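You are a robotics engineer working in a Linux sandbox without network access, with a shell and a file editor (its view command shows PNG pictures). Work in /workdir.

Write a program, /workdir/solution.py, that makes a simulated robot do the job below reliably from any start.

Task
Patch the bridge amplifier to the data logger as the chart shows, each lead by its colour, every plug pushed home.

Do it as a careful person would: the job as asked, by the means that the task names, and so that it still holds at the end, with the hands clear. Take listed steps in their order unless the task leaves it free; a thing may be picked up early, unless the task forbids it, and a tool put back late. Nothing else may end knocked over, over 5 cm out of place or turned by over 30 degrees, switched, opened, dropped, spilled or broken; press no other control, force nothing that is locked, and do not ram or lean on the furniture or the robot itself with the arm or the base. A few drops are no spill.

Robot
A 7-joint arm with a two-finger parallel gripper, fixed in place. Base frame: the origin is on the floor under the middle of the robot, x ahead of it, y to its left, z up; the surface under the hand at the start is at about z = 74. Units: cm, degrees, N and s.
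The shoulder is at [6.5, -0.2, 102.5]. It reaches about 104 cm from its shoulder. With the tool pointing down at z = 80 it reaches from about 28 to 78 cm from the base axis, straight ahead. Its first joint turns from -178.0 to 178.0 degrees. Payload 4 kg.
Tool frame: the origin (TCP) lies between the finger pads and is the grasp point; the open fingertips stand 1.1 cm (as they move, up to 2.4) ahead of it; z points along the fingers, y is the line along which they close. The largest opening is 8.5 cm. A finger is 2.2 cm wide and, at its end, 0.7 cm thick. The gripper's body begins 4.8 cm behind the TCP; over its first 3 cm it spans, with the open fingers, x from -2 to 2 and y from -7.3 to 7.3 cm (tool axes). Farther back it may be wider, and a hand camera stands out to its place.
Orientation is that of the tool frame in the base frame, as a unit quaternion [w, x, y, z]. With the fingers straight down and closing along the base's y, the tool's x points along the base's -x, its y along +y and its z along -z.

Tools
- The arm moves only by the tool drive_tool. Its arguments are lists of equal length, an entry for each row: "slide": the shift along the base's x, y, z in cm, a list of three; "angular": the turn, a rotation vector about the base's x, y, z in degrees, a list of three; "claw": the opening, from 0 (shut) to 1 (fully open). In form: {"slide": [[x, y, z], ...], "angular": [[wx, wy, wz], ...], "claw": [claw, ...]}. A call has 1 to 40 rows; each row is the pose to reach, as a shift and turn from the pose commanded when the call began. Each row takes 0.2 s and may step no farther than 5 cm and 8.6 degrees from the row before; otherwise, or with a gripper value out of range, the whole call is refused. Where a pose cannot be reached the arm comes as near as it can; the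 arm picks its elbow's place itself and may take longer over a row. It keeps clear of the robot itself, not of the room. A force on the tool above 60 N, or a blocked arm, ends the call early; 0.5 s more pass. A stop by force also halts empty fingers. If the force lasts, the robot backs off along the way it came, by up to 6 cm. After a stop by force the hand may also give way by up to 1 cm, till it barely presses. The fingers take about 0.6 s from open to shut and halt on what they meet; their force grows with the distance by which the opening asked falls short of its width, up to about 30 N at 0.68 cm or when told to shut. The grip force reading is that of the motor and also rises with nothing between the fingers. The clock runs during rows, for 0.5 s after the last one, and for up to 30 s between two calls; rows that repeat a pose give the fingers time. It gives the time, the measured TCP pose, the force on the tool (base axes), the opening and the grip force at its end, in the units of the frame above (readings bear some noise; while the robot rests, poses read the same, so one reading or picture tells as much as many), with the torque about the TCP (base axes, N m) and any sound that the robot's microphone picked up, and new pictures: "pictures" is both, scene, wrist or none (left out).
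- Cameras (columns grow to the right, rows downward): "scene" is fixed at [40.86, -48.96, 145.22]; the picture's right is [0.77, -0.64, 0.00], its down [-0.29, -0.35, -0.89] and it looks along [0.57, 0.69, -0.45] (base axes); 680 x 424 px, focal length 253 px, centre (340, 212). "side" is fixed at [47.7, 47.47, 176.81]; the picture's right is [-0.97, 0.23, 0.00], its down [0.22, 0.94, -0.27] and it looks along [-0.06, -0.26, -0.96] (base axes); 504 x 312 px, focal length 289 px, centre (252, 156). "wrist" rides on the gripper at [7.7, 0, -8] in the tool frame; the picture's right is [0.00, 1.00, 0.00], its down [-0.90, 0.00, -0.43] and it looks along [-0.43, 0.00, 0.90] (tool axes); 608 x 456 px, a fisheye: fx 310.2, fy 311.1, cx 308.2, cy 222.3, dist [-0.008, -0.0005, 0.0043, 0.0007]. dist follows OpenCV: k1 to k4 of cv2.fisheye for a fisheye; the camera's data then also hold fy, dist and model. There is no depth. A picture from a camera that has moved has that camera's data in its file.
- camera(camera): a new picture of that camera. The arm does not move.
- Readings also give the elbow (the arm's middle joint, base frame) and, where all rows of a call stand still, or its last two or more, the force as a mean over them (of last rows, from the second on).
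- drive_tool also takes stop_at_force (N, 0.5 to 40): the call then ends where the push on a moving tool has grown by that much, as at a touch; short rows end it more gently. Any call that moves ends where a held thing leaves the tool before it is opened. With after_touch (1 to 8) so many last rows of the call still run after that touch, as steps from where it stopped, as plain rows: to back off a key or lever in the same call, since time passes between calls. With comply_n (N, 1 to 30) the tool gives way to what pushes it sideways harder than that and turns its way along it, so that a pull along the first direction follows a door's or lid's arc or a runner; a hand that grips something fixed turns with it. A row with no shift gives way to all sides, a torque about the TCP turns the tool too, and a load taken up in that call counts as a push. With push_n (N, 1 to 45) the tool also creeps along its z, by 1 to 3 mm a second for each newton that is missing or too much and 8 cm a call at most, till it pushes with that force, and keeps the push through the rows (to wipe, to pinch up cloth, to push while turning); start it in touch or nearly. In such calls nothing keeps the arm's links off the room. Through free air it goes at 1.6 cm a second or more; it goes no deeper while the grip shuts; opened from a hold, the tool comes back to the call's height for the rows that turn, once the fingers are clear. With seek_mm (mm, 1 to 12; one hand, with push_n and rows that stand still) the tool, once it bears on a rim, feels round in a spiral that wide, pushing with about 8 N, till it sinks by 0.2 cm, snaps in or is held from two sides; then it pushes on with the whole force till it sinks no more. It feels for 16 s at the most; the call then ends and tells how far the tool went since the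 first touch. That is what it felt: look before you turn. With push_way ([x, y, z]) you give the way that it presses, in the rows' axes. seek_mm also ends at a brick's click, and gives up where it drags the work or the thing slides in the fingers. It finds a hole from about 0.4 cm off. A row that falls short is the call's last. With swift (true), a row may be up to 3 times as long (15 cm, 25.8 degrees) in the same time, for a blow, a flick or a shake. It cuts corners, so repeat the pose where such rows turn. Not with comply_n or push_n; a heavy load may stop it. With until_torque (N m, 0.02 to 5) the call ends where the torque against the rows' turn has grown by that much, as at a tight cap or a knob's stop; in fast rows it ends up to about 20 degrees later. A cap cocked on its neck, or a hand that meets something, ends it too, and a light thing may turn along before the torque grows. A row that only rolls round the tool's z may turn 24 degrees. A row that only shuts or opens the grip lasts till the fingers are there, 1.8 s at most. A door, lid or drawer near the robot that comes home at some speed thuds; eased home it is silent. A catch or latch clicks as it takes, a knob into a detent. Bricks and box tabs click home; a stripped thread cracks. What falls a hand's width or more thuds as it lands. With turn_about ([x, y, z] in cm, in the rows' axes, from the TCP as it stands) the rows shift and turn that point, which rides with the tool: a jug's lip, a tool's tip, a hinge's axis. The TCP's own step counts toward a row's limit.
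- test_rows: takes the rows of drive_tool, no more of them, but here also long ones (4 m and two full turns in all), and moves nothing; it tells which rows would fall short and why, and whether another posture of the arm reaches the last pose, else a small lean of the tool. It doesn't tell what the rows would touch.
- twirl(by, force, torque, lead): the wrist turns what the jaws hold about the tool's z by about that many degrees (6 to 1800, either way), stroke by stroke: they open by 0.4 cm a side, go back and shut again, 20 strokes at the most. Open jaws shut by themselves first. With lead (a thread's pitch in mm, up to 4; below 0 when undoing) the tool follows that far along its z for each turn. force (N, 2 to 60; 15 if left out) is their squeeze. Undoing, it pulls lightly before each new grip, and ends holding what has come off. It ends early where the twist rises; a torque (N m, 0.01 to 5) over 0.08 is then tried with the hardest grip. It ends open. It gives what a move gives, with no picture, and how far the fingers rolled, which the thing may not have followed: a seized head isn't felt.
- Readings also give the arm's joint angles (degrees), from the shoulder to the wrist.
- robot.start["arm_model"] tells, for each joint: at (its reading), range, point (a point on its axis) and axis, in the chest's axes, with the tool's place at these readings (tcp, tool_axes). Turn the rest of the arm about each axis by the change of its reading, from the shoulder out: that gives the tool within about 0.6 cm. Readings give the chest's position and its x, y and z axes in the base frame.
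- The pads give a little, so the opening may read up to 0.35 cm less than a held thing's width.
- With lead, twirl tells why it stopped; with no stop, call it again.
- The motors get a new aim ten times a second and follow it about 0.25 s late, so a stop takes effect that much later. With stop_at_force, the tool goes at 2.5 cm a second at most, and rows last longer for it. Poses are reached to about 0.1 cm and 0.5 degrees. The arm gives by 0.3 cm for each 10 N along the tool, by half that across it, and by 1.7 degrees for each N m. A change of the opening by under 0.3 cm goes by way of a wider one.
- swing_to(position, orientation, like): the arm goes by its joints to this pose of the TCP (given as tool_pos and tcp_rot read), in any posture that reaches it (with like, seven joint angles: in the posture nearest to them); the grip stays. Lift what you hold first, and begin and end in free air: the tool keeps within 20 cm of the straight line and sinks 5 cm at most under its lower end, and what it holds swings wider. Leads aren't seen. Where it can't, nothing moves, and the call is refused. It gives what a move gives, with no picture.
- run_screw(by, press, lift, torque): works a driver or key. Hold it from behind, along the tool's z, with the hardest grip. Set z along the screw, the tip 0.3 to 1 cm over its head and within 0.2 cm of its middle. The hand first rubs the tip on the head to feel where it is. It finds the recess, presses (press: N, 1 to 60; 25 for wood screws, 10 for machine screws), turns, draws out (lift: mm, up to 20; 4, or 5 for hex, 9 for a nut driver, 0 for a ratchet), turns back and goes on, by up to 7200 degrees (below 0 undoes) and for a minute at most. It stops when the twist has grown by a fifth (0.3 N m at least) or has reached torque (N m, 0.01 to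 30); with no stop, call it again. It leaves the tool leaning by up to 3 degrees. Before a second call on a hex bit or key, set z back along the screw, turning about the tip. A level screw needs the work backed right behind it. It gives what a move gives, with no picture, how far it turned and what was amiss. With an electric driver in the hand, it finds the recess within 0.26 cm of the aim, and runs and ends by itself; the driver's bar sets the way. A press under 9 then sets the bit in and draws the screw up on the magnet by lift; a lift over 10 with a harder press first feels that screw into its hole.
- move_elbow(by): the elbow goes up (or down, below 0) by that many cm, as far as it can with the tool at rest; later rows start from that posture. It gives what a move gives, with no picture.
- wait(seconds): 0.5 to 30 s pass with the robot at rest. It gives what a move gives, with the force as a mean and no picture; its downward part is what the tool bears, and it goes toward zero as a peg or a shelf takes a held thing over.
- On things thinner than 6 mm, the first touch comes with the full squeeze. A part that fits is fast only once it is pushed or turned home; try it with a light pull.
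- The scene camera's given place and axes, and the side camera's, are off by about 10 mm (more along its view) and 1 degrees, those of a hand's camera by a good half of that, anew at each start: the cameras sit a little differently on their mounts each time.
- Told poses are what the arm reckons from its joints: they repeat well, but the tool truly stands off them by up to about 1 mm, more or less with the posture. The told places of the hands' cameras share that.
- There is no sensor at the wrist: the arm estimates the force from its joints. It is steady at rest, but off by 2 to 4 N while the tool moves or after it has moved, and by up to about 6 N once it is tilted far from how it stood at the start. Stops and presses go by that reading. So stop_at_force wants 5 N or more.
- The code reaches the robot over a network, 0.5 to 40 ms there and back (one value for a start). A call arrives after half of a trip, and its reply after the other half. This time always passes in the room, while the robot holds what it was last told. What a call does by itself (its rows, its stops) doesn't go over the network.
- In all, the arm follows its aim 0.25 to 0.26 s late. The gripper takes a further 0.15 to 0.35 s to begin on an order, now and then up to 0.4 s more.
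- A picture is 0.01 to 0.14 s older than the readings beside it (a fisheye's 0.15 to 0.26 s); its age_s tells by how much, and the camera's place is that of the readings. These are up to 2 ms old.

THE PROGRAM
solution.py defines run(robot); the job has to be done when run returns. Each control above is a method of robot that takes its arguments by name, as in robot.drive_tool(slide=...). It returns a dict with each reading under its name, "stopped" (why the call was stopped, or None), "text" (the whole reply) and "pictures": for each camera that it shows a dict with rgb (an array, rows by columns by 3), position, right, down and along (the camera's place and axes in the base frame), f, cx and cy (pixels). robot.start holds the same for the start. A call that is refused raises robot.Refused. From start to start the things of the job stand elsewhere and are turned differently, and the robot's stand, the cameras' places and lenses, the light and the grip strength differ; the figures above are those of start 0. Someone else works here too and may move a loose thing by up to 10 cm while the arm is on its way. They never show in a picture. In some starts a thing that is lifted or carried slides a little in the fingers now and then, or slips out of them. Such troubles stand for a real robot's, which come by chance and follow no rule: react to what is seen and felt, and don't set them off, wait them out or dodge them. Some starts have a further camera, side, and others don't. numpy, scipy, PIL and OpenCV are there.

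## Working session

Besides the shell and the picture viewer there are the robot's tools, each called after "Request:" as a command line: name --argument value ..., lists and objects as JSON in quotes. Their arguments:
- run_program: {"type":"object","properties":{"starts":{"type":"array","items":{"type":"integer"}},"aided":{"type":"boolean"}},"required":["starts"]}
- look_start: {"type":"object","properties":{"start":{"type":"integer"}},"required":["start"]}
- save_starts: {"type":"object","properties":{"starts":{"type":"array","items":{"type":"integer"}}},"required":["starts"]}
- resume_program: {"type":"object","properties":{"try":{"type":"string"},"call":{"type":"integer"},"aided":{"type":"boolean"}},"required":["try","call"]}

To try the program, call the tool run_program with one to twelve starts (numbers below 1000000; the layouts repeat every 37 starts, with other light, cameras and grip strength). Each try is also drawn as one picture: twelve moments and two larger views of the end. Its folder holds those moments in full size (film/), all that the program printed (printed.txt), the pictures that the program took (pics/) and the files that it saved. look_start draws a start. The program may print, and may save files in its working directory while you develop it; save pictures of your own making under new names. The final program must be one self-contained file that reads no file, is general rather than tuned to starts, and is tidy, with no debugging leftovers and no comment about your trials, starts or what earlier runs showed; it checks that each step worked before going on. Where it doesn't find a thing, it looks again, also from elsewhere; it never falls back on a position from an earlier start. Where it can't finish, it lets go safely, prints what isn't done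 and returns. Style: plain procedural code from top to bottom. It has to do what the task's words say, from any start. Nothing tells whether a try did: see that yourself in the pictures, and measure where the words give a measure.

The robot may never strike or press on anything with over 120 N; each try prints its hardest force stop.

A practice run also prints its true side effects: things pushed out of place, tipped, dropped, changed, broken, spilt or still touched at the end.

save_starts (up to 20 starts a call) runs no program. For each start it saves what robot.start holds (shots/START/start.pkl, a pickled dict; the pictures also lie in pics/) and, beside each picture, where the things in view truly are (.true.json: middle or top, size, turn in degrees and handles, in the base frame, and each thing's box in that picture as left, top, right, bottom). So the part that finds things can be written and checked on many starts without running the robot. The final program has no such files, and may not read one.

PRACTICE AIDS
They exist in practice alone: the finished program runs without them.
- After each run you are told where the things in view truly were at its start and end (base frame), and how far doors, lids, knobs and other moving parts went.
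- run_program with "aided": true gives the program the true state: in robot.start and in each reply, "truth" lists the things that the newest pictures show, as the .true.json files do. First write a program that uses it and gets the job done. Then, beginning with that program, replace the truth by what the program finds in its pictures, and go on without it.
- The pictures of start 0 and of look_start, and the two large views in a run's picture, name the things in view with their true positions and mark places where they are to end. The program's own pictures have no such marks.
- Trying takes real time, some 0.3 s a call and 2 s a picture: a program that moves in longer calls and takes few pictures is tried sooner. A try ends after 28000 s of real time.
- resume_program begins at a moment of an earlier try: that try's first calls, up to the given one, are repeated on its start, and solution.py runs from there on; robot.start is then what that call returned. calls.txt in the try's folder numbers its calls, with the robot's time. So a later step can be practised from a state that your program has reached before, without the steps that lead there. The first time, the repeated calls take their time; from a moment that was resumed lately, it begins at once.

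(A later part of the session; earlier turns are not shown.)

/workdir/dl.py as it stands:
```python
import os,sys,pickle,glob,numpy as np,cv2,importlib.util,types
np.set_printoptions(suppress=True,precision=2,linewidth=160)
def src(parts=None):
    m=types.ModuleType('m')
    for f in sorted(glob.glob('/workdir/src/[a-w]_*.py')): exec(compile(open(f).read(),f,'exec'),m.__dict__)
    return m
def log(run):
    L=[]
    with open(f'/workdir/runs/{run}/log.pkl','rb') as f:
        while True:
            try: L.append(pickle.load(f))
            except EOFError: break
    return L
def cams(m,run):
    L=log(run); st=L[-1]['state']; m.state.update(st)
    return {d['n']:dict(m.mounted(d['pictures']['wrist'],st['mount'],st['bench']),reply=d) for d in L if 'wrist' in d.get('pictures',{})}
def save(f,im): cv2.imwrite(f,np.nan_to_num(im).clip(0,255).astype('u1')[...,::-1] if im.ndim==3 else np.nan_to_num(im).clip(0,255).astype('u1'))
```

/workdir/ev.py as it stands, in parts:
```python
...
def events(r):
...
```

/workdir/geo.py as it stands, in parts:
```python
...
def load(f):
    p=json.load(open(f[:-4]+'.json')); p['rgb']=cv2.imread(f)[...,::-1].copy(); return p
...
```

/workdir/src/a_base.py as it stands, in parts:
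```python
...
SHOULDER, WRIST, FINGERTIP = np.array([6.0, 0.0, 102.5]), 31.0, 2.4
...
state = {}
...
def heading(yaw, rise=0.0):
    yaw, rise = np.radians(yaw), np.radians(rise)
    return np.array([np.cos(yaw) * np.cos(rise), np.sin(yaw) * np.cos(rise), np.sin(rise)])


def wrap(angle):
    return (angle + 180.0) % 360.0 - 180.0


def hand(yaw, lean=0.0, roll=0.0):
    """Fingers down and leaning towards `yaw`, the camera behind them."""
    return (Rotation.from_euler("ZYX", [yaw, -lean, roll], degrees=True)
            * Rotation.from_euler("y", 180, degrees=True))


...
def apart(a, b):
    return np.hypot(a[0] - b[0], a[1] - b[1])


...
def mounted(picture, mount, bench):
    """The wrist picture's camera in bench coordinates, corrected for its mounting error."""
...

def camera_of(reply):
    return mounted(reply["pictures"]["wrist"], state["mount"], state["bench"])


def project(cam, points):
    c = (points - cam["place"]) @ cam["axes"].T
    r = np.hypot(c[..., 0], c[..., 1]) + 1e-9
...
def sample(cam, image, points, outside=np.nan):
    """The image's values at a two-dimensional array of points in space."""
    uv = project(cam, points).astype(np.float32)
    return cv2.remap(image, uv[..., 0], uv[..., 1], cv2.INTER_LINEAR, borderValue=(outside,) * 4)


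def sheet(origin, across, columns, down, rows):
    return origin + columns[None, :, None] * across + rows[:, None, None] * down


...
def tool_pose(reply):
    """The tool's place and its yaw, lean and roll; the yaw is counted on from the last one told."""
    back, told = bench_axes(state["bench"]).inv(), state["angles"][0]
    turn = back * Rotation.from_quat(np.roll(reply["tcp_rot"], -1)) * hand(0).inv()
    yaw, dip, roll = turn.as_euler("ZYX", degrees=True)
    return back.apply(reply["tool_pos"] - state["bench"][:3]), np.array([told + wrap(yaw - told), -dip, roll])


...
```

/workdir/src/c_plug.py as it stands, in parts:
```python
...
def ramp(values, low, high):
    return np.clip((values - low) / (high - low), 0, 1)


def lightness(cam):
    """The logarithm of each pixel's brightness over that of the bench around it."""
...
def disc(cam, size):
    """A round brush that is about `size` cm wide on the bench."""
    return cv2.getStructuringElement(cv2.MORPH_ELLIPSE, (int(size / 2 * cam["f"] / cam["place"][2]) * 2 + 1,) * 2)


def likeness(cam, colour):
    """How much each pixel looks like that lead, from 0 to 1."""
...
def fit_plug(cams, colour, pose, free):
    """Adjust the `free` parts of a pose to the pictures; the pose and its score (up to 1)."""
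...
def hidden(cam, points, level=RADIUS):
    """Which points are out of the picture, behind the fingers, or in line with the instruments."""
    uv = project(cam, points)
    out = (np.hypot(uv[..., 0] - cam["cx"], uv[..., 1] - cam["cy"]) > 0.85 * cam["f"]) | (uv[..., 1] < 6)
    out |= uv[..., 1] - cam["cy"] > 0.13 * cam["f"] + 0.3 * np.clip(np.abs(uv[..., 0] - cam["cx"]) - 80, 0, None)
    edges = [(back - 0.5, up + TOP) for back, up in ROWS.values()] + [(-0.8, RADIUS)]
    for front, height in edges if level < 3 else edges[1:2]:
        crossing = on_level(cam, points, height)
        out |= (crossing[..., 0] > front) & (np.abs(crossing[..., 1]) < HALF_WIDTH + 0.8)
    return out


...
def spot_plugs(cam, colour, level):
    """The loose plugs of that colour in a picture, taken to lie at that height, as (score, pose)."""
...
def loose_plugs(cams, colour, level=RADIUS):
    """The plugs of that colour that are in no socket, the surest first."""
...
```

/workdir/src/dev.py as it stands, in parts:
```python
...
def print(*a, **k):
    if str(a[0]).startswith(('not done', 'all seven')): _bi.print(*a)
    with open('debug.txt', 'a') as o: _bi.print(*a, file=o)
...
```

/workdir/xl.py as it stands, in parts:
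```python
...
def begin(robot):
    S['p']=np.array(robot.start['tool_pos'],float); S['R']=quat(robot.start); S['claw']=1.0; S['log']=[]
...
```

```bash
cd /workdir; cat sv.py; python ev.py 014_start33 | tail -32; python sv.py 014_start33 271,272,277,283
```

```text
from dl import *
m=src()
# sv.py RUN n1,n2,... : plan views of the surveys that end at or just before these calls
r=sys.argv[1]; C=cams(m,r)
hi=lambda n:n in C and abs(C[n]['reply']['tool_pos'][2]-100)<.4
S=[n for n in C if hi(n) and hi(n-1) and hi(n-2) and abs(C[n-1]['place'][1])<3]
if sys.argv[2].startswith('all'): sel=S[int(sys.argv[3]):int(sys.argv[4])]
else: sel=[max(k for k in S if k<=int(n)) for n in sys.argv[2].split(',')]
out=[]; cell=.14
P=m.sheet(.7*m.Z,-m.Y,np.arange(-36,36,cell),-m.X,np.arange(-10,35,cell))
for n in sel:
    im=np.zeros(P.shape,'f4')
    for c in (C[n-2],C[n],C[n-1]):
        v=m.sample(c,c['rgb'].astype('f4'),P,0.0)*110/np.median(c['rgb'][:200]); k=P[...,1]*c['place'][1]>0 if abs(c['place'][1])>3 else P[...,0]<-24
        im[k]=v[k]
    im=im.clip(0,255).astype('u1'); cv2.putText(im,str(n),(4,18),0,.6,(255,255,0))
    for x in (0,-10,-20,-30): cv2.line(im,(0,int((10-x)/cell)),(8,int((10-x)/cell)),(255,255,0))
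    out.append(im)
n=min(3,len(out))
while len(out)%n: out.append(out[0]*0)
save(os.environ.get('O','v/a.png'),np.vstack([np.hstack(out[i:i+n]) for i in range(0,len(out),n)]))
#782 job white L6 (-25,-22,-99) g2.8/0:0.71 h h SNAP search1
#803 job black S (-15,-18,19) (-15,-18,19) g
#818 job black S (4,-20,-171) (-16,-10,39) gone search1
#827 job black S (-16,-10,38) (-16,-10,38) g
#842 job black A6 (-16,-18,15) (4,-20,-170) g h h SNAP
#859 job black L5 (4,-20,-171) gone
#865 job black L5 (-0,-16,14) gone search1
#874 job black L5 (-1,-2,-51) gone search1
#883 job black L5 (5,-16,z9.4,91) gone search1
#892 job black L5 (4,19,-107) gone search1
#901 job black L5 (6,-9,z6.9,-72) gone search1
#910 job black L5 (4,-18,z10.2,164) gone search1
#919 job black L5 (5,-6,z9.3,88) gone search1
#928 job black L5 (-2,-6,z1.6,-155) gone search1
#937 job black L5 (-1,-12,-5) gone search1
#946 job black L5 (-3,-14,z6.4,81) gone search1
#958 job black L5 (-1,-14,z1.9,-0) gone search1
#967 job black L5 (4,-12,z10.4,-69) gone search1
#982 job black L5 (-2,2,z2.2,146) gone search1
#997 job black L5 (4,8,z10.5,68) gone search1
#1006 job black L5 (-1,-11,z2.2,107) gone search1
#1015 job black L5 (-3,-4,z7.5,-53) gone search1
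#1027 job black L5 (7,18,z7.5,-114) gone search1
#1036 job black L5 (-1,-3,z3.4,-61) gone search1
#1048 job black L5 (-1,8,158) g:NONE search1
#1060 job black L5 (-1,8,157) g:NONE search1
#1072 job black L5 (-1,8,157) g:NONE search1
#1081 job black L5 (-2,-14,z5.3,92) gone
#1087 job black L5 (-4,6,z4.8,-159) POP#1092 tow [-16. -27.   0.] POP#1093 h SNAP
#1103 inspect logger 6 white
#1106 job white L6 (-9,-12,z2.1,-159) g-0.2/180:3.63 H0/1.39
#1120 not done: white in logger socket 7, black in logger socket 6
```

View /workdir/v/a.png

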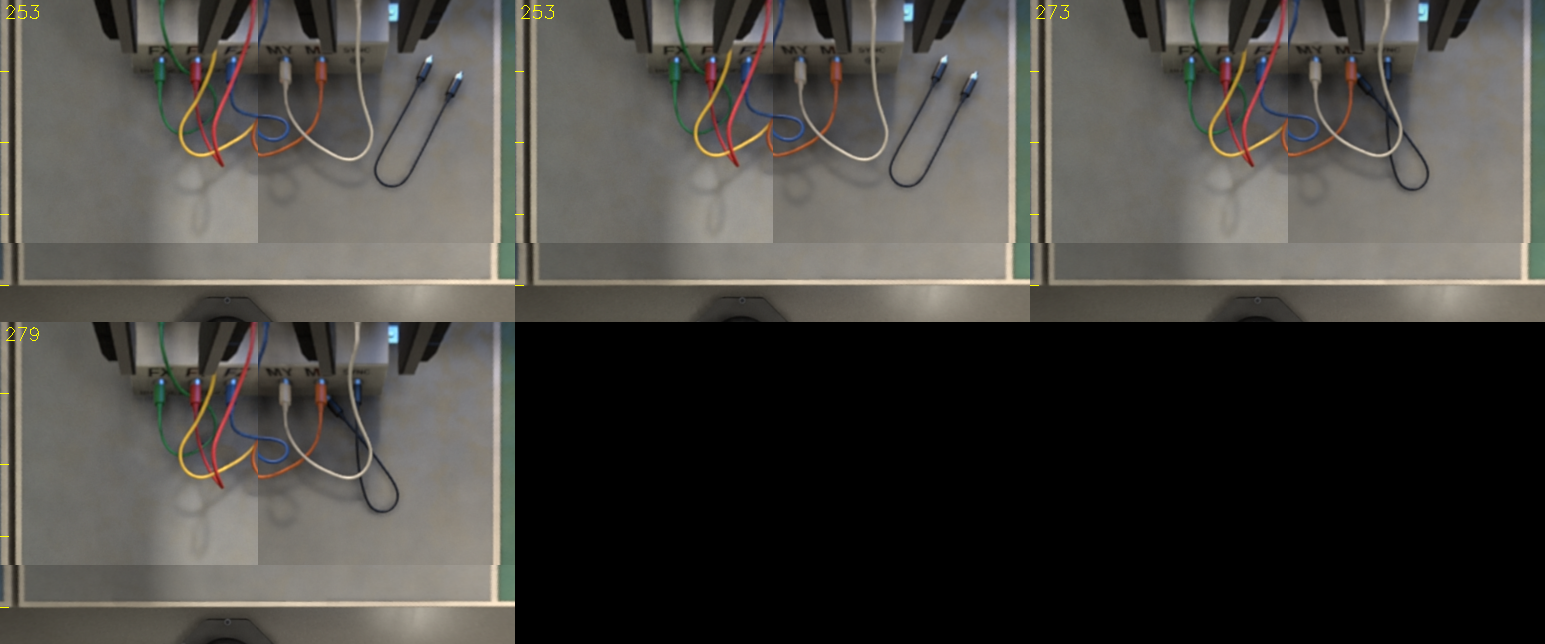

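```bash
cd /workdir; cat > t43.py <<'E'
from dl import *
m=src(); C=cams(m,'014_start33')
L={d['n']:d for d in log('014_start33')}
m.state.update(L[283]['state']); m.state['ghosts']=[]
ns=[n for n in C if 271<=n<=285]; print([(n,C[n]['place'].round()) for n in ns])
out=[]
P=m.sheet(.7*m.Z,-m.Y,np.arange(2,24,.06),-m.X,np.arange(-2,18,.06))
for n in ns[:12]:
    c=C[n]; g=110/np.median(c['rgb'][:200])
    a=m.sample(c,c['rgb'].astype('f4'),P,0.0)*g*1.4; b=m.sample(c,m.likeness(c,'black'),P,0.0)*255
    a=a.clip(0,255).astype('u1'); cv2.putText(a,str(n),(4,18),0,.6,(255,255,0))
    out.append(np.vstack([a,np.dstack([b]*3)]))
    print(n,[(round(s,2),p[[0,1,3]].round()) for s,p in m.spot_plugs(c,'black',.7)][:4])
save('v/a.png',np.hstack(out[:5]))
E
python t43.py
```

```text
[(271, array([-18., -13.,  35.])), (272, array([-27.,   1.,  35.])), (273, array([-18.,  15.,  35.])), (274, array([ -9., -11.,  28.])), (275, array([-16., -20.,  28.])), (276, array([ -9., -29.,  27.])), (277, array([-18., -13.,  35.])), (278, array([-27.,   1.,  35.])), (279, array([-18.,  15.,  35.])), (280, array([-9., -5., 28.])), (281, array([-16., -14.,  28.])), (282, array([ -9., -22.,  28.])), (283, array([-18., -13.,  35.])), (284, array([-27.,   1.,  35.])), (285, array([-18.,  15.,  35.]))]
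271 [(np.float32(0.57), array([  4., -20., 180.])), (np.float32(0.57), array([ -1.,   3., 180.])), (np.float32(0.55), array([ -2.,  -6., 195.])), (np.float32(0.55), array([ -7., -14., 195.]))]
272 [(np.float32(0.55), array([ -5.,  -7., 195.])), (np.float32(0.53), array([ 5., 42., 60.])), (np.float32(0.51), array([  2.,  41., 285.])), (np.float32(0.49), array([ -5.,   3., 180.]))]
273 [(np.float32(0.58), array([  2.,  41., 285.])), (np.float32(0.53), array([ -1., -16., 180.])), (np.float32(0.51), array([ -7., -15.,  30.])), (np.float32(0.5), array([ -9., -16., 210.]))]
274 [(np.float32(0.57), array([ -2., -11., 195.])), (np.float32(0.51), array([ -1.,   3., 195.])), (np.float32(0.49), array([ -5., -13.,  30.])), (np.float32(0.48), array([ -1.,  -5., 195.]))]
275 [(np.float32(0.58), array([  1., -26., 195.])), (np.float32(0.5), array([ -2.,  -7., 180.])), (np.float32(0.48), array([ -2.,  -2., 180.])), (np.float32(0.47), array([ -2.,  -5., 195.]))]
276 [(np.float32(0.5), array([-1., -9., 45.])), (np.float32(0.48), array([ -3., -11., 240.]))]
277 [(np.float32(0.58), array([  4., -20., 180.])), (np.float32(0.57), array([ -2.,  -6., 195.])), (np.float32(0.56), array([ -2.,   3., 180.])), (np.float32(0.53), array([ -7., -14.,   0.]))]
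278 [(np.float32(0.54), array([ -5.,  -7., 195.])), (np.float32(0.52), array([  2.,  40., 285.])), (np.float32(0.52), array([ 5., 42., 60.])), (np.float32(0.48), array([ -5.,   4., 180.]))]
279 [(np.float32(0.57), array([  2.,  41., 285.])), (np.float32(0.52), array([ -1., -16., 180.])), (np.float32(0.5), array([ -9., -16., 210.])), (np.float32(0.5), array([ -7., -15.,  30.]))]
280 [(np.float32(0.51), array([ -1., -15.,   0.])), (np.float32(0.5), array([ -1.,   8., 150.])), (np.float32(0.48), array([ -3., -11.,  45.])), (np.float32(0.46), array([ -1.,   4., 210.]))]
281 [(np.float32(0.59), array([  1., -19., 180.])), (np.float32(0.58), array([ -2.,  -5., 195.])), (np.float32(0.57), array([ -3., -10., 180.])), (np.float32(0.54), array([ -2.,  -2., 165.]))]
282 [(np.float32(0.58), array([  8., -28., 180.])), (np.float32(0.52), array([ -1.,  -6., 165.])), (np.float32(0.48), array([ -1.,  -9., 180.])), (np.float32(0.48), array([ -2.,  -1., 180.]))]
```

View /workdir/v/a.png

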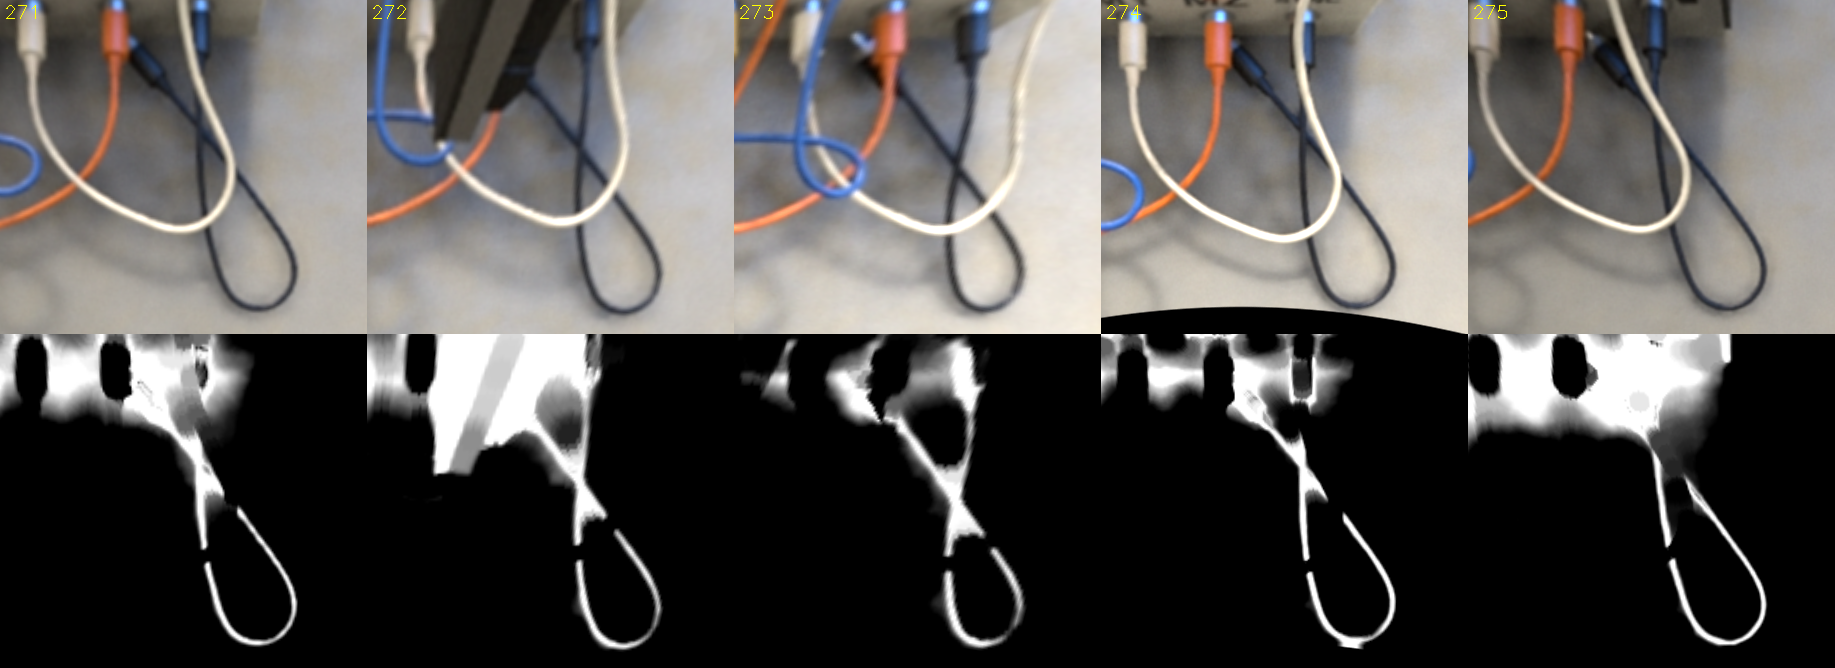

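```bash
cd /workdir; cat ed.py; echo ----; cat edf.py; echo ----; cat edw.py; echo ---; cat ev.py; ls -la sv2.pkl; df -h . | tail -1; du -sh runs
```

```text
# detector evaluation on sv2.pkl -> ed.pkl
from dl import *
import multiprocessing as mp, time
cv2.setNumThreads(1)
m=src(); cases,pics=pickle.load(open('sv2.pkl','rb'))
m.print=lambda *a,**k:None
def one(i):
    r,n,col,T,st=cases[i]; m.state.update(st,ghosts=[],raw=())
    cs=[dict(pics[r,k]) for k in (n-1,n)]
    return m.loose_plugs(cs,col)
def judge(R):
    miss=[];fp=[];tot=0
    for i,F in R.items():
        r,n,col,T,st=cases[i]
        if col in('orange','black'):
            k=2-list(st['filled'].values()).count(col); tot+=k
            if len(F)<k: miss.append((i,None))
            continue
        T=[t for t in T if -2<t[2] and t[0]<8 and all(np.linalg.norm((t[:3]-m.seat(s)[:3]))>1.5 for s in st['filled'])]
        for t in T:
            tot+=1
            if not any(m.apart(t,f)<1 and abs(m.wrap(2*(t[3]-f[3])))<60 for f in F): miss.append((i,t))
        for f in F:
            if not any(m.apart(t,f)<1 and abs(m.wrap(2*(t[3]-f[3])))<60 for t in T): fp.append((i,f))
    return miss,fp,tot
if __name__=='__main__':
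    t=time.time(); idx=list(range(0,len(cases),int(sys.argv[1])))
    with mp.Pool(2) as p: R=dict(zip(idx,p.map(one,idx,4)))
    miss,fp,tot=judge(R); pickle.dump((R,miss,fp),open('ed.pkl','wb'))
    print(tot,'miss',len(miss),'fp',len(fp),'%.0fs'%(time.time()-t))
    from collections import Counter
    print(Counter(cases[i][2] for i,_ in miss),Counter(cases[i][2] for i,_ in fp))
----
from ed import *
R,miss,fp=pickle.load(open('ed.pkl','rb'))
def feat(i,p,fit=False):
    r,n,col,T,st=cases[i]; m.state.update(st,ghosts=[],raw=())
    cs=[dict(pics[r,k]) for k in (n-1,n)]; cs=[c for c in cs if not m.hidden(c,p[None,None,:3],p[2])] or cs
    p=np.r_[p[:4],0]
    q,s=max((m.fit_plug(cs,col,p+[0,0,0,t,0],[0,1,3]) for t in ((0,180) if fit else (0,))),key=lambda f:f[1])
    nm=m.nose_missing(cs,col,q); return round(s+.4*nm,2),round(float(m.state['nose'][0]),2),round(float(m.state['nose'][1]),2)
W=lambda i:cases[i][2]=='white'
print('miss',[(i,*feat(i,p,True)) for i,p in miss if p is not None and W(i)])
print('fp',[(i,int(p[1]),*feat(i,p)) for i,p in fp if W(i)])
bad={(i,round(p[0],3)) for i,p in fp}
for col in m.COLOURS:
    F=np.array([feat(i,p) for i,P in list(R.items())[::2] if cases[i][2]==col for p in P if (i,round(p[0],3)) not in bad])
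    print(col,len(F),np.percentile(F,[2,10,50],axis=0).T.round(2).tolist())
----
from ed import *
R,miss,fp=pickle.load(open('ed.pkl','rb'))
ids=list(map(int,sys.argv[1].split(',')))
out=[];cell=.06;Rr=5
rows=[[],[],[]]
for i in ids:
    r,n,col,T,st=cases[i]; m.state.update(st)
    p=next((p for j,p in miss if j==i),None)
    if p is None: p=min(T,key=lambda t:t[1])
    c=dict(min((pics[r,k] for k in (n-1,n)),key=lambda c:abs(c['place'][1]-p[1])))
    P=m.sheet(p[:3],-m.Y,np.arange(-Rr,Rr,cell),-m.X,np.arange(-Rr,Rr,cell))
    im=(m.sample(c,c['rgb'].astype('f4'),P,0.)*120/np.median(c['rgb'][:200])).clip(0,255).astype('u1')
    for f in R[i]:
        q=m.on_level(c,f[:3],p[2]); a=np.int32((Rr-(q-p[:3])[1::-1])/cell); cv2.line(im,a,np.int32(a-2*m.heading(f[3])[1::-1]/cell),(255,0,255))
    cv2.putText(im,f'{i}',(2,10),0,.36,(255,255,0)); rows[0].append(im)
    rows[1].append(np.dstack([m.sample(c,m.likeness(c,col),P,0.)*255]*3))
    rows[2].append(np.dstack([m.sample(c,m.lightness(c),P,0.)*200+90]*3))
save('v/a.png',np.vstack([np.hstack(r) for r in rows]))
---
import sys,re,glob
# compact event list of a run: ev.py RUN [from [to]]
def events(r):
    n=0; out=[]
    for s in open(f'/workdir/runs/{r}/debug.txt'):
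        s=s.rstrip()
        if s.startswith('  #'):
            n=int(s.split()[0][1:]); ex=s[s.index(' ['):] if ' [' in s else ''
            for k,t in (('pop','POP'),('left the tool','LEFT'),('out of reach','REACH'),('passed its limit','FORCE'),('thud','THUD'),('blocked','BLOCK')):
                if k in ex: out[-1]+=f' {t}#{n}'
        elif s.startswith(('job','clear')):
            w=s.replace("('amplifier', ",'A').replace("('logger', ",'L').replace('array','').replace('np.int64(','')
            P=[np.array(x.replace(',',' ').split(),float) for x in re.findall(r'\[([-\d., ]+)\]',w)]
            out.append(f'#{n} '+' '.join(w.split()[:3 if s[0]=="j" else 2]).rstrip(')')+' '+' '.join('(%.0f,%.0f%s,%.0f)'%(p[0],p[1],',z%.1f'%p[2] if p[2]>.8 else '',p[3]) for p in P))
        elif s.startswith('    grips'):
            g=re.search(r'\(\(([-\d.]+), ([-\d]+)\), ([\d.]+), ([\d.]+)',s)
            out[-1]+=' g:NONE' if not g else ' g' if float(g[4])<.05 else f' g{g[1]}/{g[2]}:{g[4]}'
        elif s.startswith('    held'):
            w=s.split(); out[-1]+=' h' if float(w[1])>.75 and abs(float(w[2])-1.4)<.08 else f' H{w[1]}/{w[2]}'
        elif s.startswith('    push'): out[-1]+=' SNAP' if 'snap' in s else ' m'+s.split('depth ')[1].split()[0]
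        elif s.startswith('    socket'):
            if not out[-1].split()[1].startswith('insp'): out.append(f'#{n} inspect')
            if re.search(r'\) \w+ [1-9] ',s): out[-1]+=' '+re.sub(r"[(',)]",'',' '.join(s.split()[1:4]))
        elif s.startswith('    note'):
            w=s[9:]
            if not (w[0]=='a' and w[-1]!='?' and -.05<float(w[1:])<.7): out[-1]+=' '+w
        elif s.startswith(('not done','all seven','panels','chart')): out.append(f'#{n} '+s[:110])
    return out
import numpy as np
if __name__=='__main__':
    a=int(sys.argv[2]) if len(sys.argv)>2 else 0; b=int(sys.argv[3]) if len(sys.argv)>3 else 9999
    for r in sys.argv[1].split(','):
        print('==',r)
        print('\n'.join(e for e in events(r) if a<=int(e.split()[0][1:])<=b))
-rw-r--r-- 1 agent agent 737755814 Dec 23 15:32 sv2.pkl
/dev/vda        252G   14G   68G  17% /
11G	runs
```

```bash
cd /workdir; cat > mkb.py <<'E'
from dl import *
m=src(); cases=[]
for r in sorted(glob.glob('runs/013*')+glob.glob('runs/014*')):
    run=r.split('/')[1]; L=log(run); st=L[-1]['state']; D={d['n']:d for d in L}
    C={d['n']:m.mounted(d['pictures']['wrist'],st['mount'],st['bench']) for d in L if 'wrist' in d.get('pictures',{})}
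    hi=lambda n:n in C and abs(D[n]['tool_pos'][2]-100)<.4
    lo=lambda n:n in C and abs(D[n]['tool_pos'][2]-93)<.4
    S=[n for n in C if n>10 and hi(n) and hi(n-1) and hi(n-2) and abs(C[n-1]['place'][1])<3]
    # the survey before each step on black, and its close look
    import ev
    E=[int(e.split()[0][1:]) for e in ev.events(run) if ' black' in e and ('job' in e or 'clear' in e)]
    if run=='014_start33': E=[e for e in E if e<300 or 705<e<870]
    take=set(S[:1]+S[6:7])
    for e in E:
        take.add(max(k for k in S if k<=e))
        if lo(e+1) and lo(e+2) and lo(e+3): take.add(e+3)
    for n in sorted(take):
        s=D[n]['state']
        if list(s['filled'].values()).count('black')<2:
            cases.append((run,n,{'filled':s['filled'],'white':st['white'],'chart':st['chart']},[C[k] for k in (n-2,n-1,n)]))
print(len(cases)); pickle.dump(cases,open('bl.pkl','wb'))
E
python mkb.py
cat > eb.py <<'E'
from dl import *
import multiprocessing as mp, time
cv2.setNumThreads(1)
m=src(); cases=pickle.load(open('bl.pkl','rb'))
def one(i):
    r,n,st,cs=cases[i]; m.state.update(st,ghosts=[],raw=()); sc={}
    m.print=lambda *a,**k:sc.update({tuple(a[3][:2]):a[2]}) if a[0].strip()=='seen' else None
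    F=m.loose_plugs([dict(c) for c in cs],'black')
    return [(p,sc[tuple(p.round(2)[:2])]) for p in F]
if __name__=='__main__':
    t=time.time()
    with mp.Pool(2) as p: R=p.map(one,range(len(cases)),2)
    pickle.dump(R,open(sys.argv[1],'wb')); print(time.time()-t, sum(map(len,R)), np.percentile([s for F in R for _,s in F],[5,10,25,50]))
E
python eb.py eb0.pkl
```

```text
129
136.31177759170532 199 [0.6  0.65 0.71 0.81]
```

```bash
cd /workdir; cat > ebv.py <<'E'
from dl import *
m=src(); cases=pickle.load(open('bl.pkl','rb'))
# ebv.py A.pkl [B.pkl] [from to]: crops of A's low-scoring finds, or of those where A and B differ
A=pickle.load(open(sys.argv[1],'rb')); items=[]
if sys.argv[2].endswith('pkl'):
    B=pickle.load(open(sys.argv[2],'rb'))
    for i,(a,b) in enumerate(zip(A,B)):
        for tag,x,y in (('A',a,b),('B',b,a)):
            items+=[(i,tag,p,s) for p,s in x if not any(m.apart(p,q)<.6 and abs(m.wrap(p[3]-q[3]))<20 for q,_ in y)]
else: items=[(i,'',p,s) for i,a in enumerate(A) for p,s in a if s<float(sys.argv[2])]
print(len(items)); out=[]; cell=.07; Rr=5
for i,tag,p,s in items[:66]:
    r,n,st,cs=cases[i]; c=min(cs[::2],key=lambda c:abs(c['place'][1]-p[1])+100*m.hidden(c,p[None,None,:3],p[2])[0,0])
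    P=m.sheet(p[:3],-m.Y,np.arange(-Rr,Rr,cell),-m.X,np.arange(-Rr,Rr,cell))
    im=(m.sample(c,c['rgb'].astype('f4'),P,0.)*150/np.median(c['rgb'][:200])).clip(0,255).astype('u1')
    a=np.array([Rr/cell]*2); d=m.heading(p[3])[1::-1]/cell
    cv2.line(im,np.int32(a-3*d),np.int32(a-4.5*d),(255,0,255)); cv2.circle(im,np.int32(a),1,(255,0,255))
    cv2.putText(im,f'{i}{tag} {s:.2f} z{p[2]:.0f}',(2,11),0,.42,(255,255,0) if tag!='B' else (0,255,0)); out.append(im)
while len(out)%11: out.append(out[0]*0)
save('v/a.png',np.vstack([np.hstack(out[i:i+11]) for i in range(0,len(out),11)]))
E
python ebv.py eb0.pkl 0.72
```

```text
55
```

View /workdir/v/a.png

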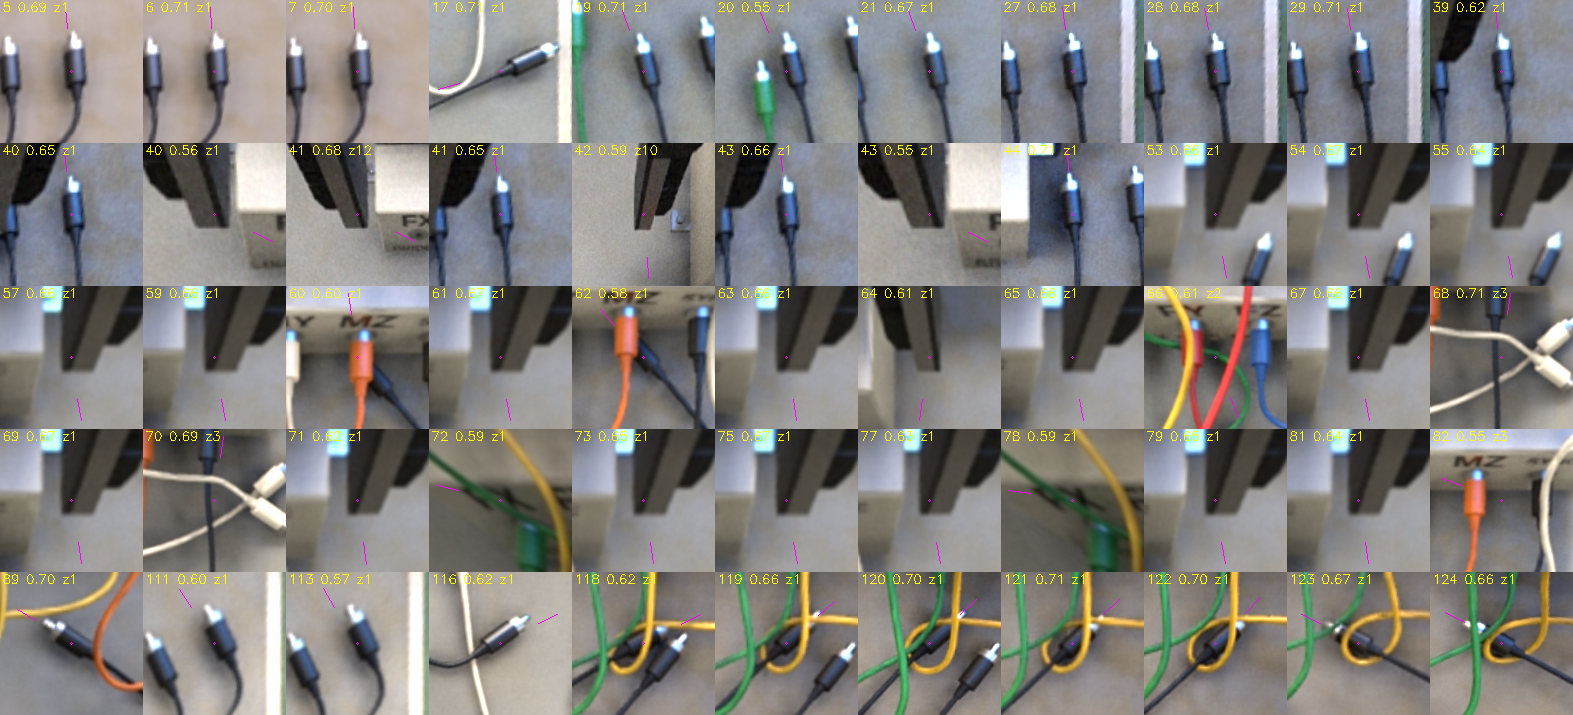

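```bash
cd /workdir; cp -r src old/src4; python - <<'E'
import re
def sub(f,a,b):
    s=open(f).read(); assert s.count(a)==1,(f,a,s.count(a)); open(f,'w').write(s.replace(a,b))
sub('src/a_base.py','''def camera_of(reply):
    return mounted(reply["pictures"]["wrist"], state["mount"], state["bench"])
''','''def camera_of(reply):
    """The reply's wrist picture, with the row of pixels at which the fingers begin."""
    cam = mounted(reply["pictures"]["wrist"], state["mount"], state["bench"])
    place, angles = tool_pose(reply)
    return dict(cam, fingers=project(cam, place + hand(*angles).apply([1.1, 0, FINGERTIP]))[1])
''')
sub('src/c_plug.py','''    out |= uv[..., 1] - cam["cy"] > 0.13 * cam["f"] + 0.3 *''','''    out |= uv[..., 1] > cam["fingers"] - 2 + 0.3 *''')
sub('dl.py','''dict(m.mounted(d['pictures']['wrist'],st['mount'],st['bench']),reply=d)''','''dict(m.camera_of(d),reply=d)''')
sub('mkb.py','''C={d['n']:m.mounted(d['pictures']['wrist'],st['mount'],st['bench']) for''','''m.state.update(st); C={d['n']:m.camera_of(d) for''')
E
python mkb.py; cat > t44.py <<'E'
from dl import *
m=src(); cases=pickle.load(open('bl.pkl','rb')); seen=set(); out=[]
for r,n,st,cs in cases:
    if r in seen: continue
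    seen.add(r); c=cs[1]; im=(c['rgb']*(130/np.median(c['rgb'][:200]))).clip(0,255).astype('u1')
    u=np.arange(608); v=c['fingers']-2+.3*np.clip(abs(u-c['cx'])-80,0,None); im[v.astype(int),u]=(255,0,255); im[int(c['cy']+.13*c['f']),::4]=(0,255,0)
    out.append(im[200:400,60:548])
while len(out)%3: out.append(out[0]*0)
save('v/a.png',np.vstack([np.hstack(out[i:i+3]) for i in range(0,len(out),3)]))
E
python t44.py
```

```text
129
```

View /workdir/v/a.png

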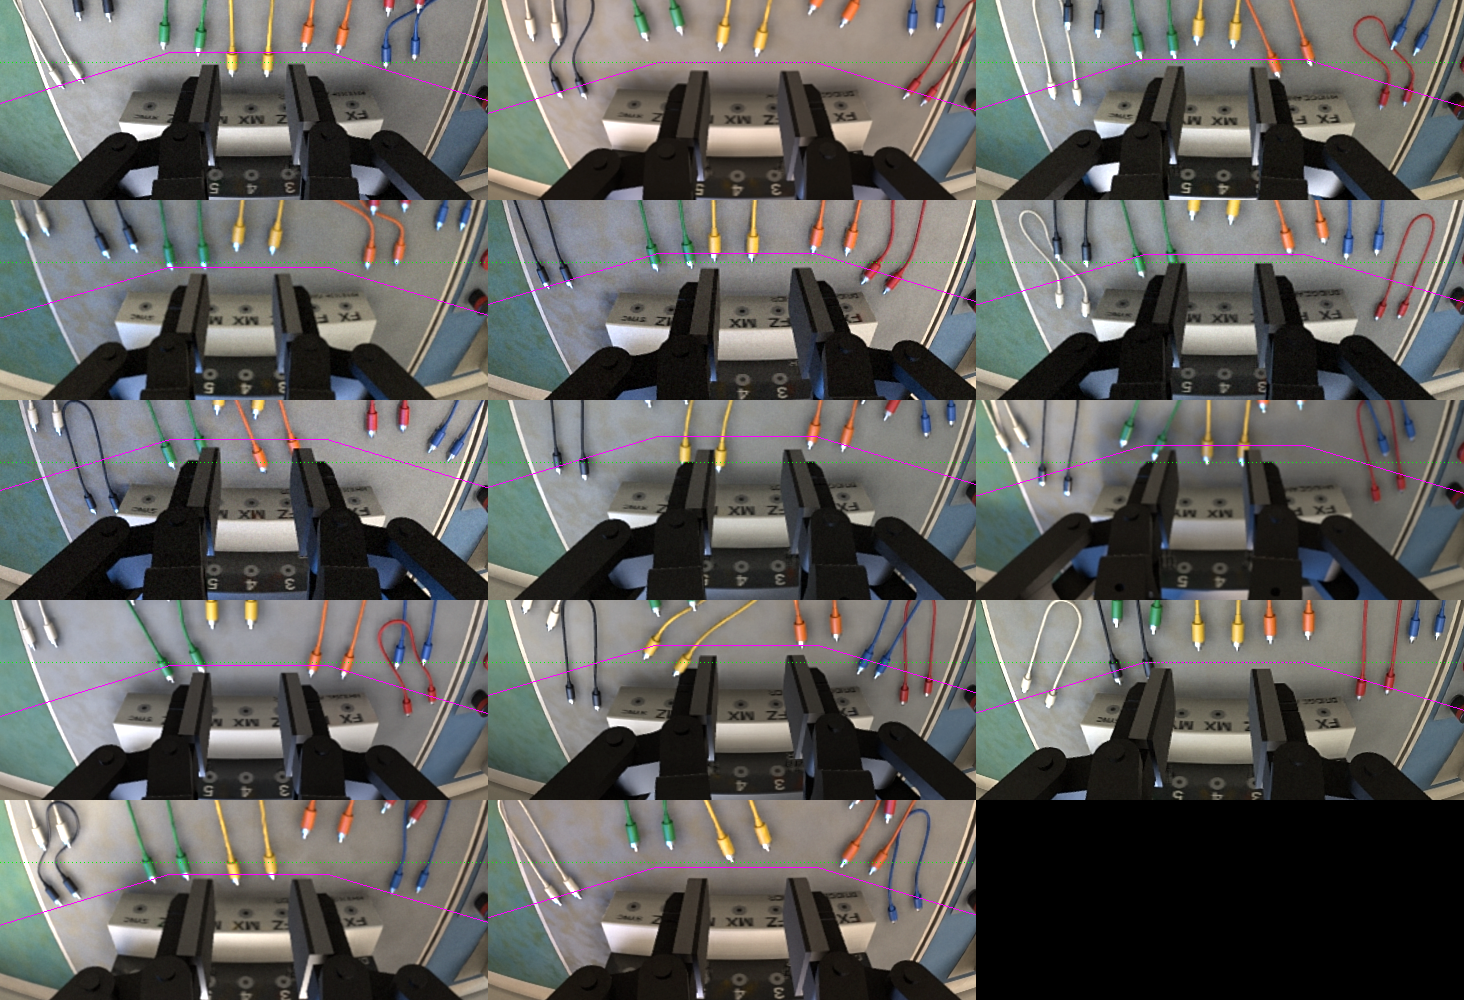

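```bash
cd /workdir; cat > sub.py <<'E'
def sub(f,a,b):
    f='/workdir/src/'+f; s=open(f).read(); assert s.count(a)==1,(f,a,s.count(a)); open(f,'w').write(s.replace(a,b))
E
python - <<'E'
from sub import sub
sub('c_plug.py','''cam["fingers"] - 2 + 0.3 * np.clip(np.abs(uv[..., 0] - cam["cx"]) - 80, 0, None)''','''cam["fingers"] + 2 + 0.45 * np.clip(np.abs(uv[..., 0] - cam["cx"]) - 70, 0, None)''')
E
python eb.py eb1.pkl
cat > t45.py <<'E'
from dl import *
m=src(); cases=pickle.load(open('bl.pkl','rb')); cols=[]
for i,p in ((62,(-3,-11.5)),(60,(-3,-11.5)),(20,None),(40,None),(44,None),(119,None),(111,None),(17,None),(66,(-2,2))):
    r,n,st,cs=cases[i]; m.state.update(st); R=pickle.load(open('eb0.pkl','rb'))[i]
    p=np.r_[p,.7] if p else min(R,key=lambda f:f[1] if f[0][1]<-5 or i>100 else 9)[0][:3]
    c=dict(min(cs[::2],key=lambda c:abs(c['place'][1]-p[1])))
    P=m.sheet(p[:3],-m.Y,np.arange(-5,5,.06),-m.X,np.arange(-5,5,.06))
    light=m.lightness(c); op=cv2.morphologyEx(light,cv2.MORPH_OPEN,m.disc(c,.9))
    k=len(m.disc(c,5))//2|1
    small=cv2.resize(np.uint8((op.clip(-2,0.05)+2)*100),None,fx=.5,fy=.5)
    bg=cv2.resize(cv2.medianBlur(small,k),op.shape[::-1])/np.float32(100)-2
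    cl=cv2.morphologyEx(np.minimum(op,0),cv2.MORPH_CLOSE,m.disc(c,3.2))
    g=lambda a:np.dstack([m.sample(c,a.astype('f4'),P,0.)]*3)
    cols.append(np.vstack([m.sample(c,c['rgb'].astype('f4'),P,0.)*150/np.median(c['rgb'][:200]),g(m.likeness(c,'black')*255),g(-op*160),g((bg-op)*255),g((cl-op)*255)]))
save('v/a.png',np.hstack(cols))
E
python t45.py
```

```text
154.74908876419067 188 [0.6  0.64 0.72 0.81]
```

View /workdir/v/a.png

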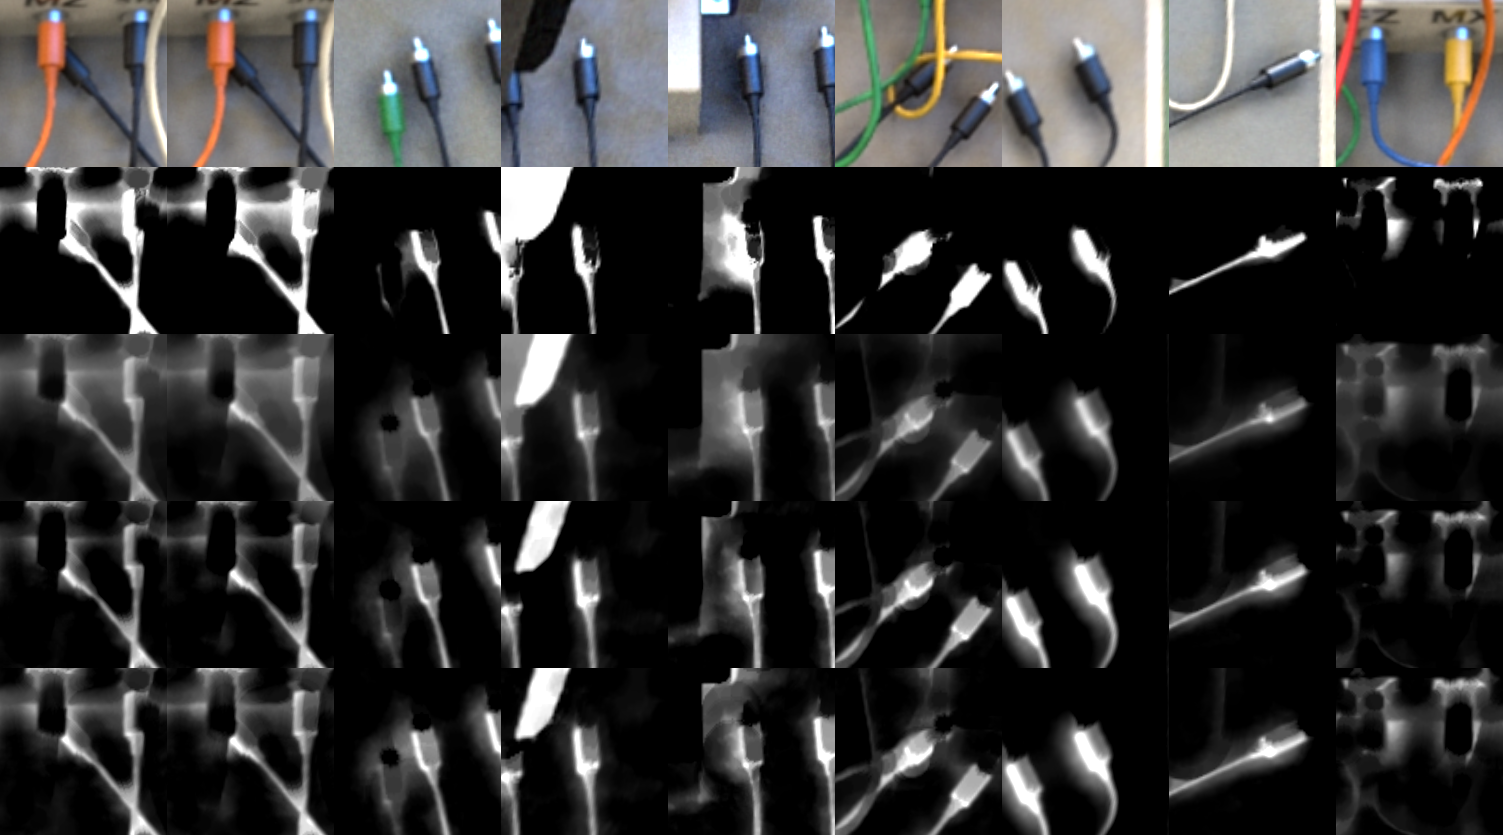

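```bash
cd /workdir; cat > t46.py <<'E'
from dl import *
m=src(); cases=pickle.load(open('bl.pkl','rb')); R=pickle.load(open('eb0.pkl','rb'))
fake={(17,.71),(40,.56),(41,.68),(42,.59),(43,.55)}
T=[];F=[]
for i,a in enumerate(R):
    for p,s in a:
        bad=(i,s) in fake or (53<=i<=82 and s<.72)
        (F if bad else T).append((i,p))
T=[t for t in T if t[1][2]<1]; F=[f for f in F if not(abs(f[1][1])>17.5 and f[1][0]>0)]
T+=[(i,np.array([-3.2,-11.3,.7,38,0])) for i in (59,60,61,62)]
print(len(T),len(F))
def variant(c,P):
    a0,a1,s0,s1,win,red=P
    rgb=cv2.GaussianBlur(c['rgb'].astype('f4'),(0,0),.8)/m.state['white']
    rgb=cv2.morphologyEx(rgb,cv2.MORPH_OPEN,m.disc(c,.9))
    a,b=rgb@np.float32([1,-.5,-.5]),rgb@np.float32([0,.866,-.866]); sat=np.hypot(a,b)/(rgb.mean(2)+12)
    lv=rgb[...,0] if red==1 else rgb.min(2) if red==2 else rgb.mean(2)
    bg=cv2.resize(cv2.medianBlur(cv2.resize(np.uint8(lv.clip(0,255)),None,fx=.5,fy=.5),len(m.disc(c,win))//2|1),lv.shape[::-1])
    d=np.log((bg+np.float32(8))/(lv+8))
    light=cv2.morphologyEx(m.lightness(c),cv2.MORPH_OPEN,m.disc(c,.9))
    return (np.minimum(m.ramp(d,a0,a1),m.ramp(light,-.15,-.4))*m.ramp(sat,s1,s0)).astype('f4')
def score(P,i,p):
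    r,n,st,cs=cases[i]; m.state.update(st); cs=[dict(c) for c in cs if not m.hidden(c,p[None,None,:3],p[2])] or [dict(cs[0])]
    if P:
        for c in cs: c['black']=variant(c,P)
    q,s=m.fit_plug(cs,'black',p,[0,1,3]); return s,m.apart(q,p)
import multiprocessing as mp
cv2.setNumThreads(1)
T=T[:-4:2]+T[-4:]
def ev(P):
    t=np.array([score(P,*x) for x in T]); f=np.array([score(P,*x) for x in F])
    return P,np.percentile(t[:-4,0],[0,5,25,50]),t[-4:,0],np.sort(f[:,0])[-4:],np.percentile(t[:,1],[50,95])
with mp.Pool(2) as p:
    for r in p.imap(ev,eval(sys.argv[1])): print(*r,flush=True)
E
python t46.py "[None,(.2,.55,.3,.5,5,0),(.2,.55,.45,.65,5,0),(.25,.65,.45,.65,5,1),(.3,.7,.45,.65,6,1),(.25,.6,.45,.65,6,0),(.35,.75,.5,.7,6,1),(.15,.5,.45,.65,4,0)]"
```

```text
173 8
None [0.55 0.64 0.74 0.82] [0.36 0.54 0.36 0.58] [0.61 0.69 0.7  0.71] [0.   0.19]
(0.2, 0.55, 0.3, 0.5, 5, 0) [0.51 0.63 0.78 0.86] [0.21 0.45 0.22 0.53] [0.4  0.47 0.54 0.62] [0.04 0.32]
(0.2, 0.55, 0.45, 0.65, 5, 0) [0.51 0.73 0.82 0.87] [0.22 0.48 0.22 0.55] [0.4  0.47 0.53 0.63] [0.04 0.33]
(0.25, 0.65, 0.45, 0.65, 5, 1) [0.55 0.7  0.86 0.91] [0.25 0.56 0.28 0.6 ] [0.4  0.49 0.52 0.68] [0.05 0.32]
(0.3, 0.7, 0.45, 0.65, 6, 1) [0.48 0.68 0.84 0.9 ] [0.25 0.57 0.25 0.61] [0.41 0.49 0.51 0.69] [0.04 0.3 ]
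(0.25, 0.6, 0.45, 0.65, 6, 0) [0.52 0.73 0.82 0.87] [0.2  0.48 0.2  0.55] [0.46 0.47 0.54 0.63] [0.03 0.31]
(0.35, 0.75, 0.5, 0.7, 6, 1) [0.42 0.66 0.82 0.88] [0.28 0.55 0.23 0.58] [0.37 0.44 0.58 0.67] [0.04 0.35]
(0.15, 0.5, 0.45, 0.65, 4, 0) [0.48 0.74 0.82 0.87] [0.24 0.49 0.24 0.56] [0.44 0.52 0.52 0.64] [0.04 0.28]
```

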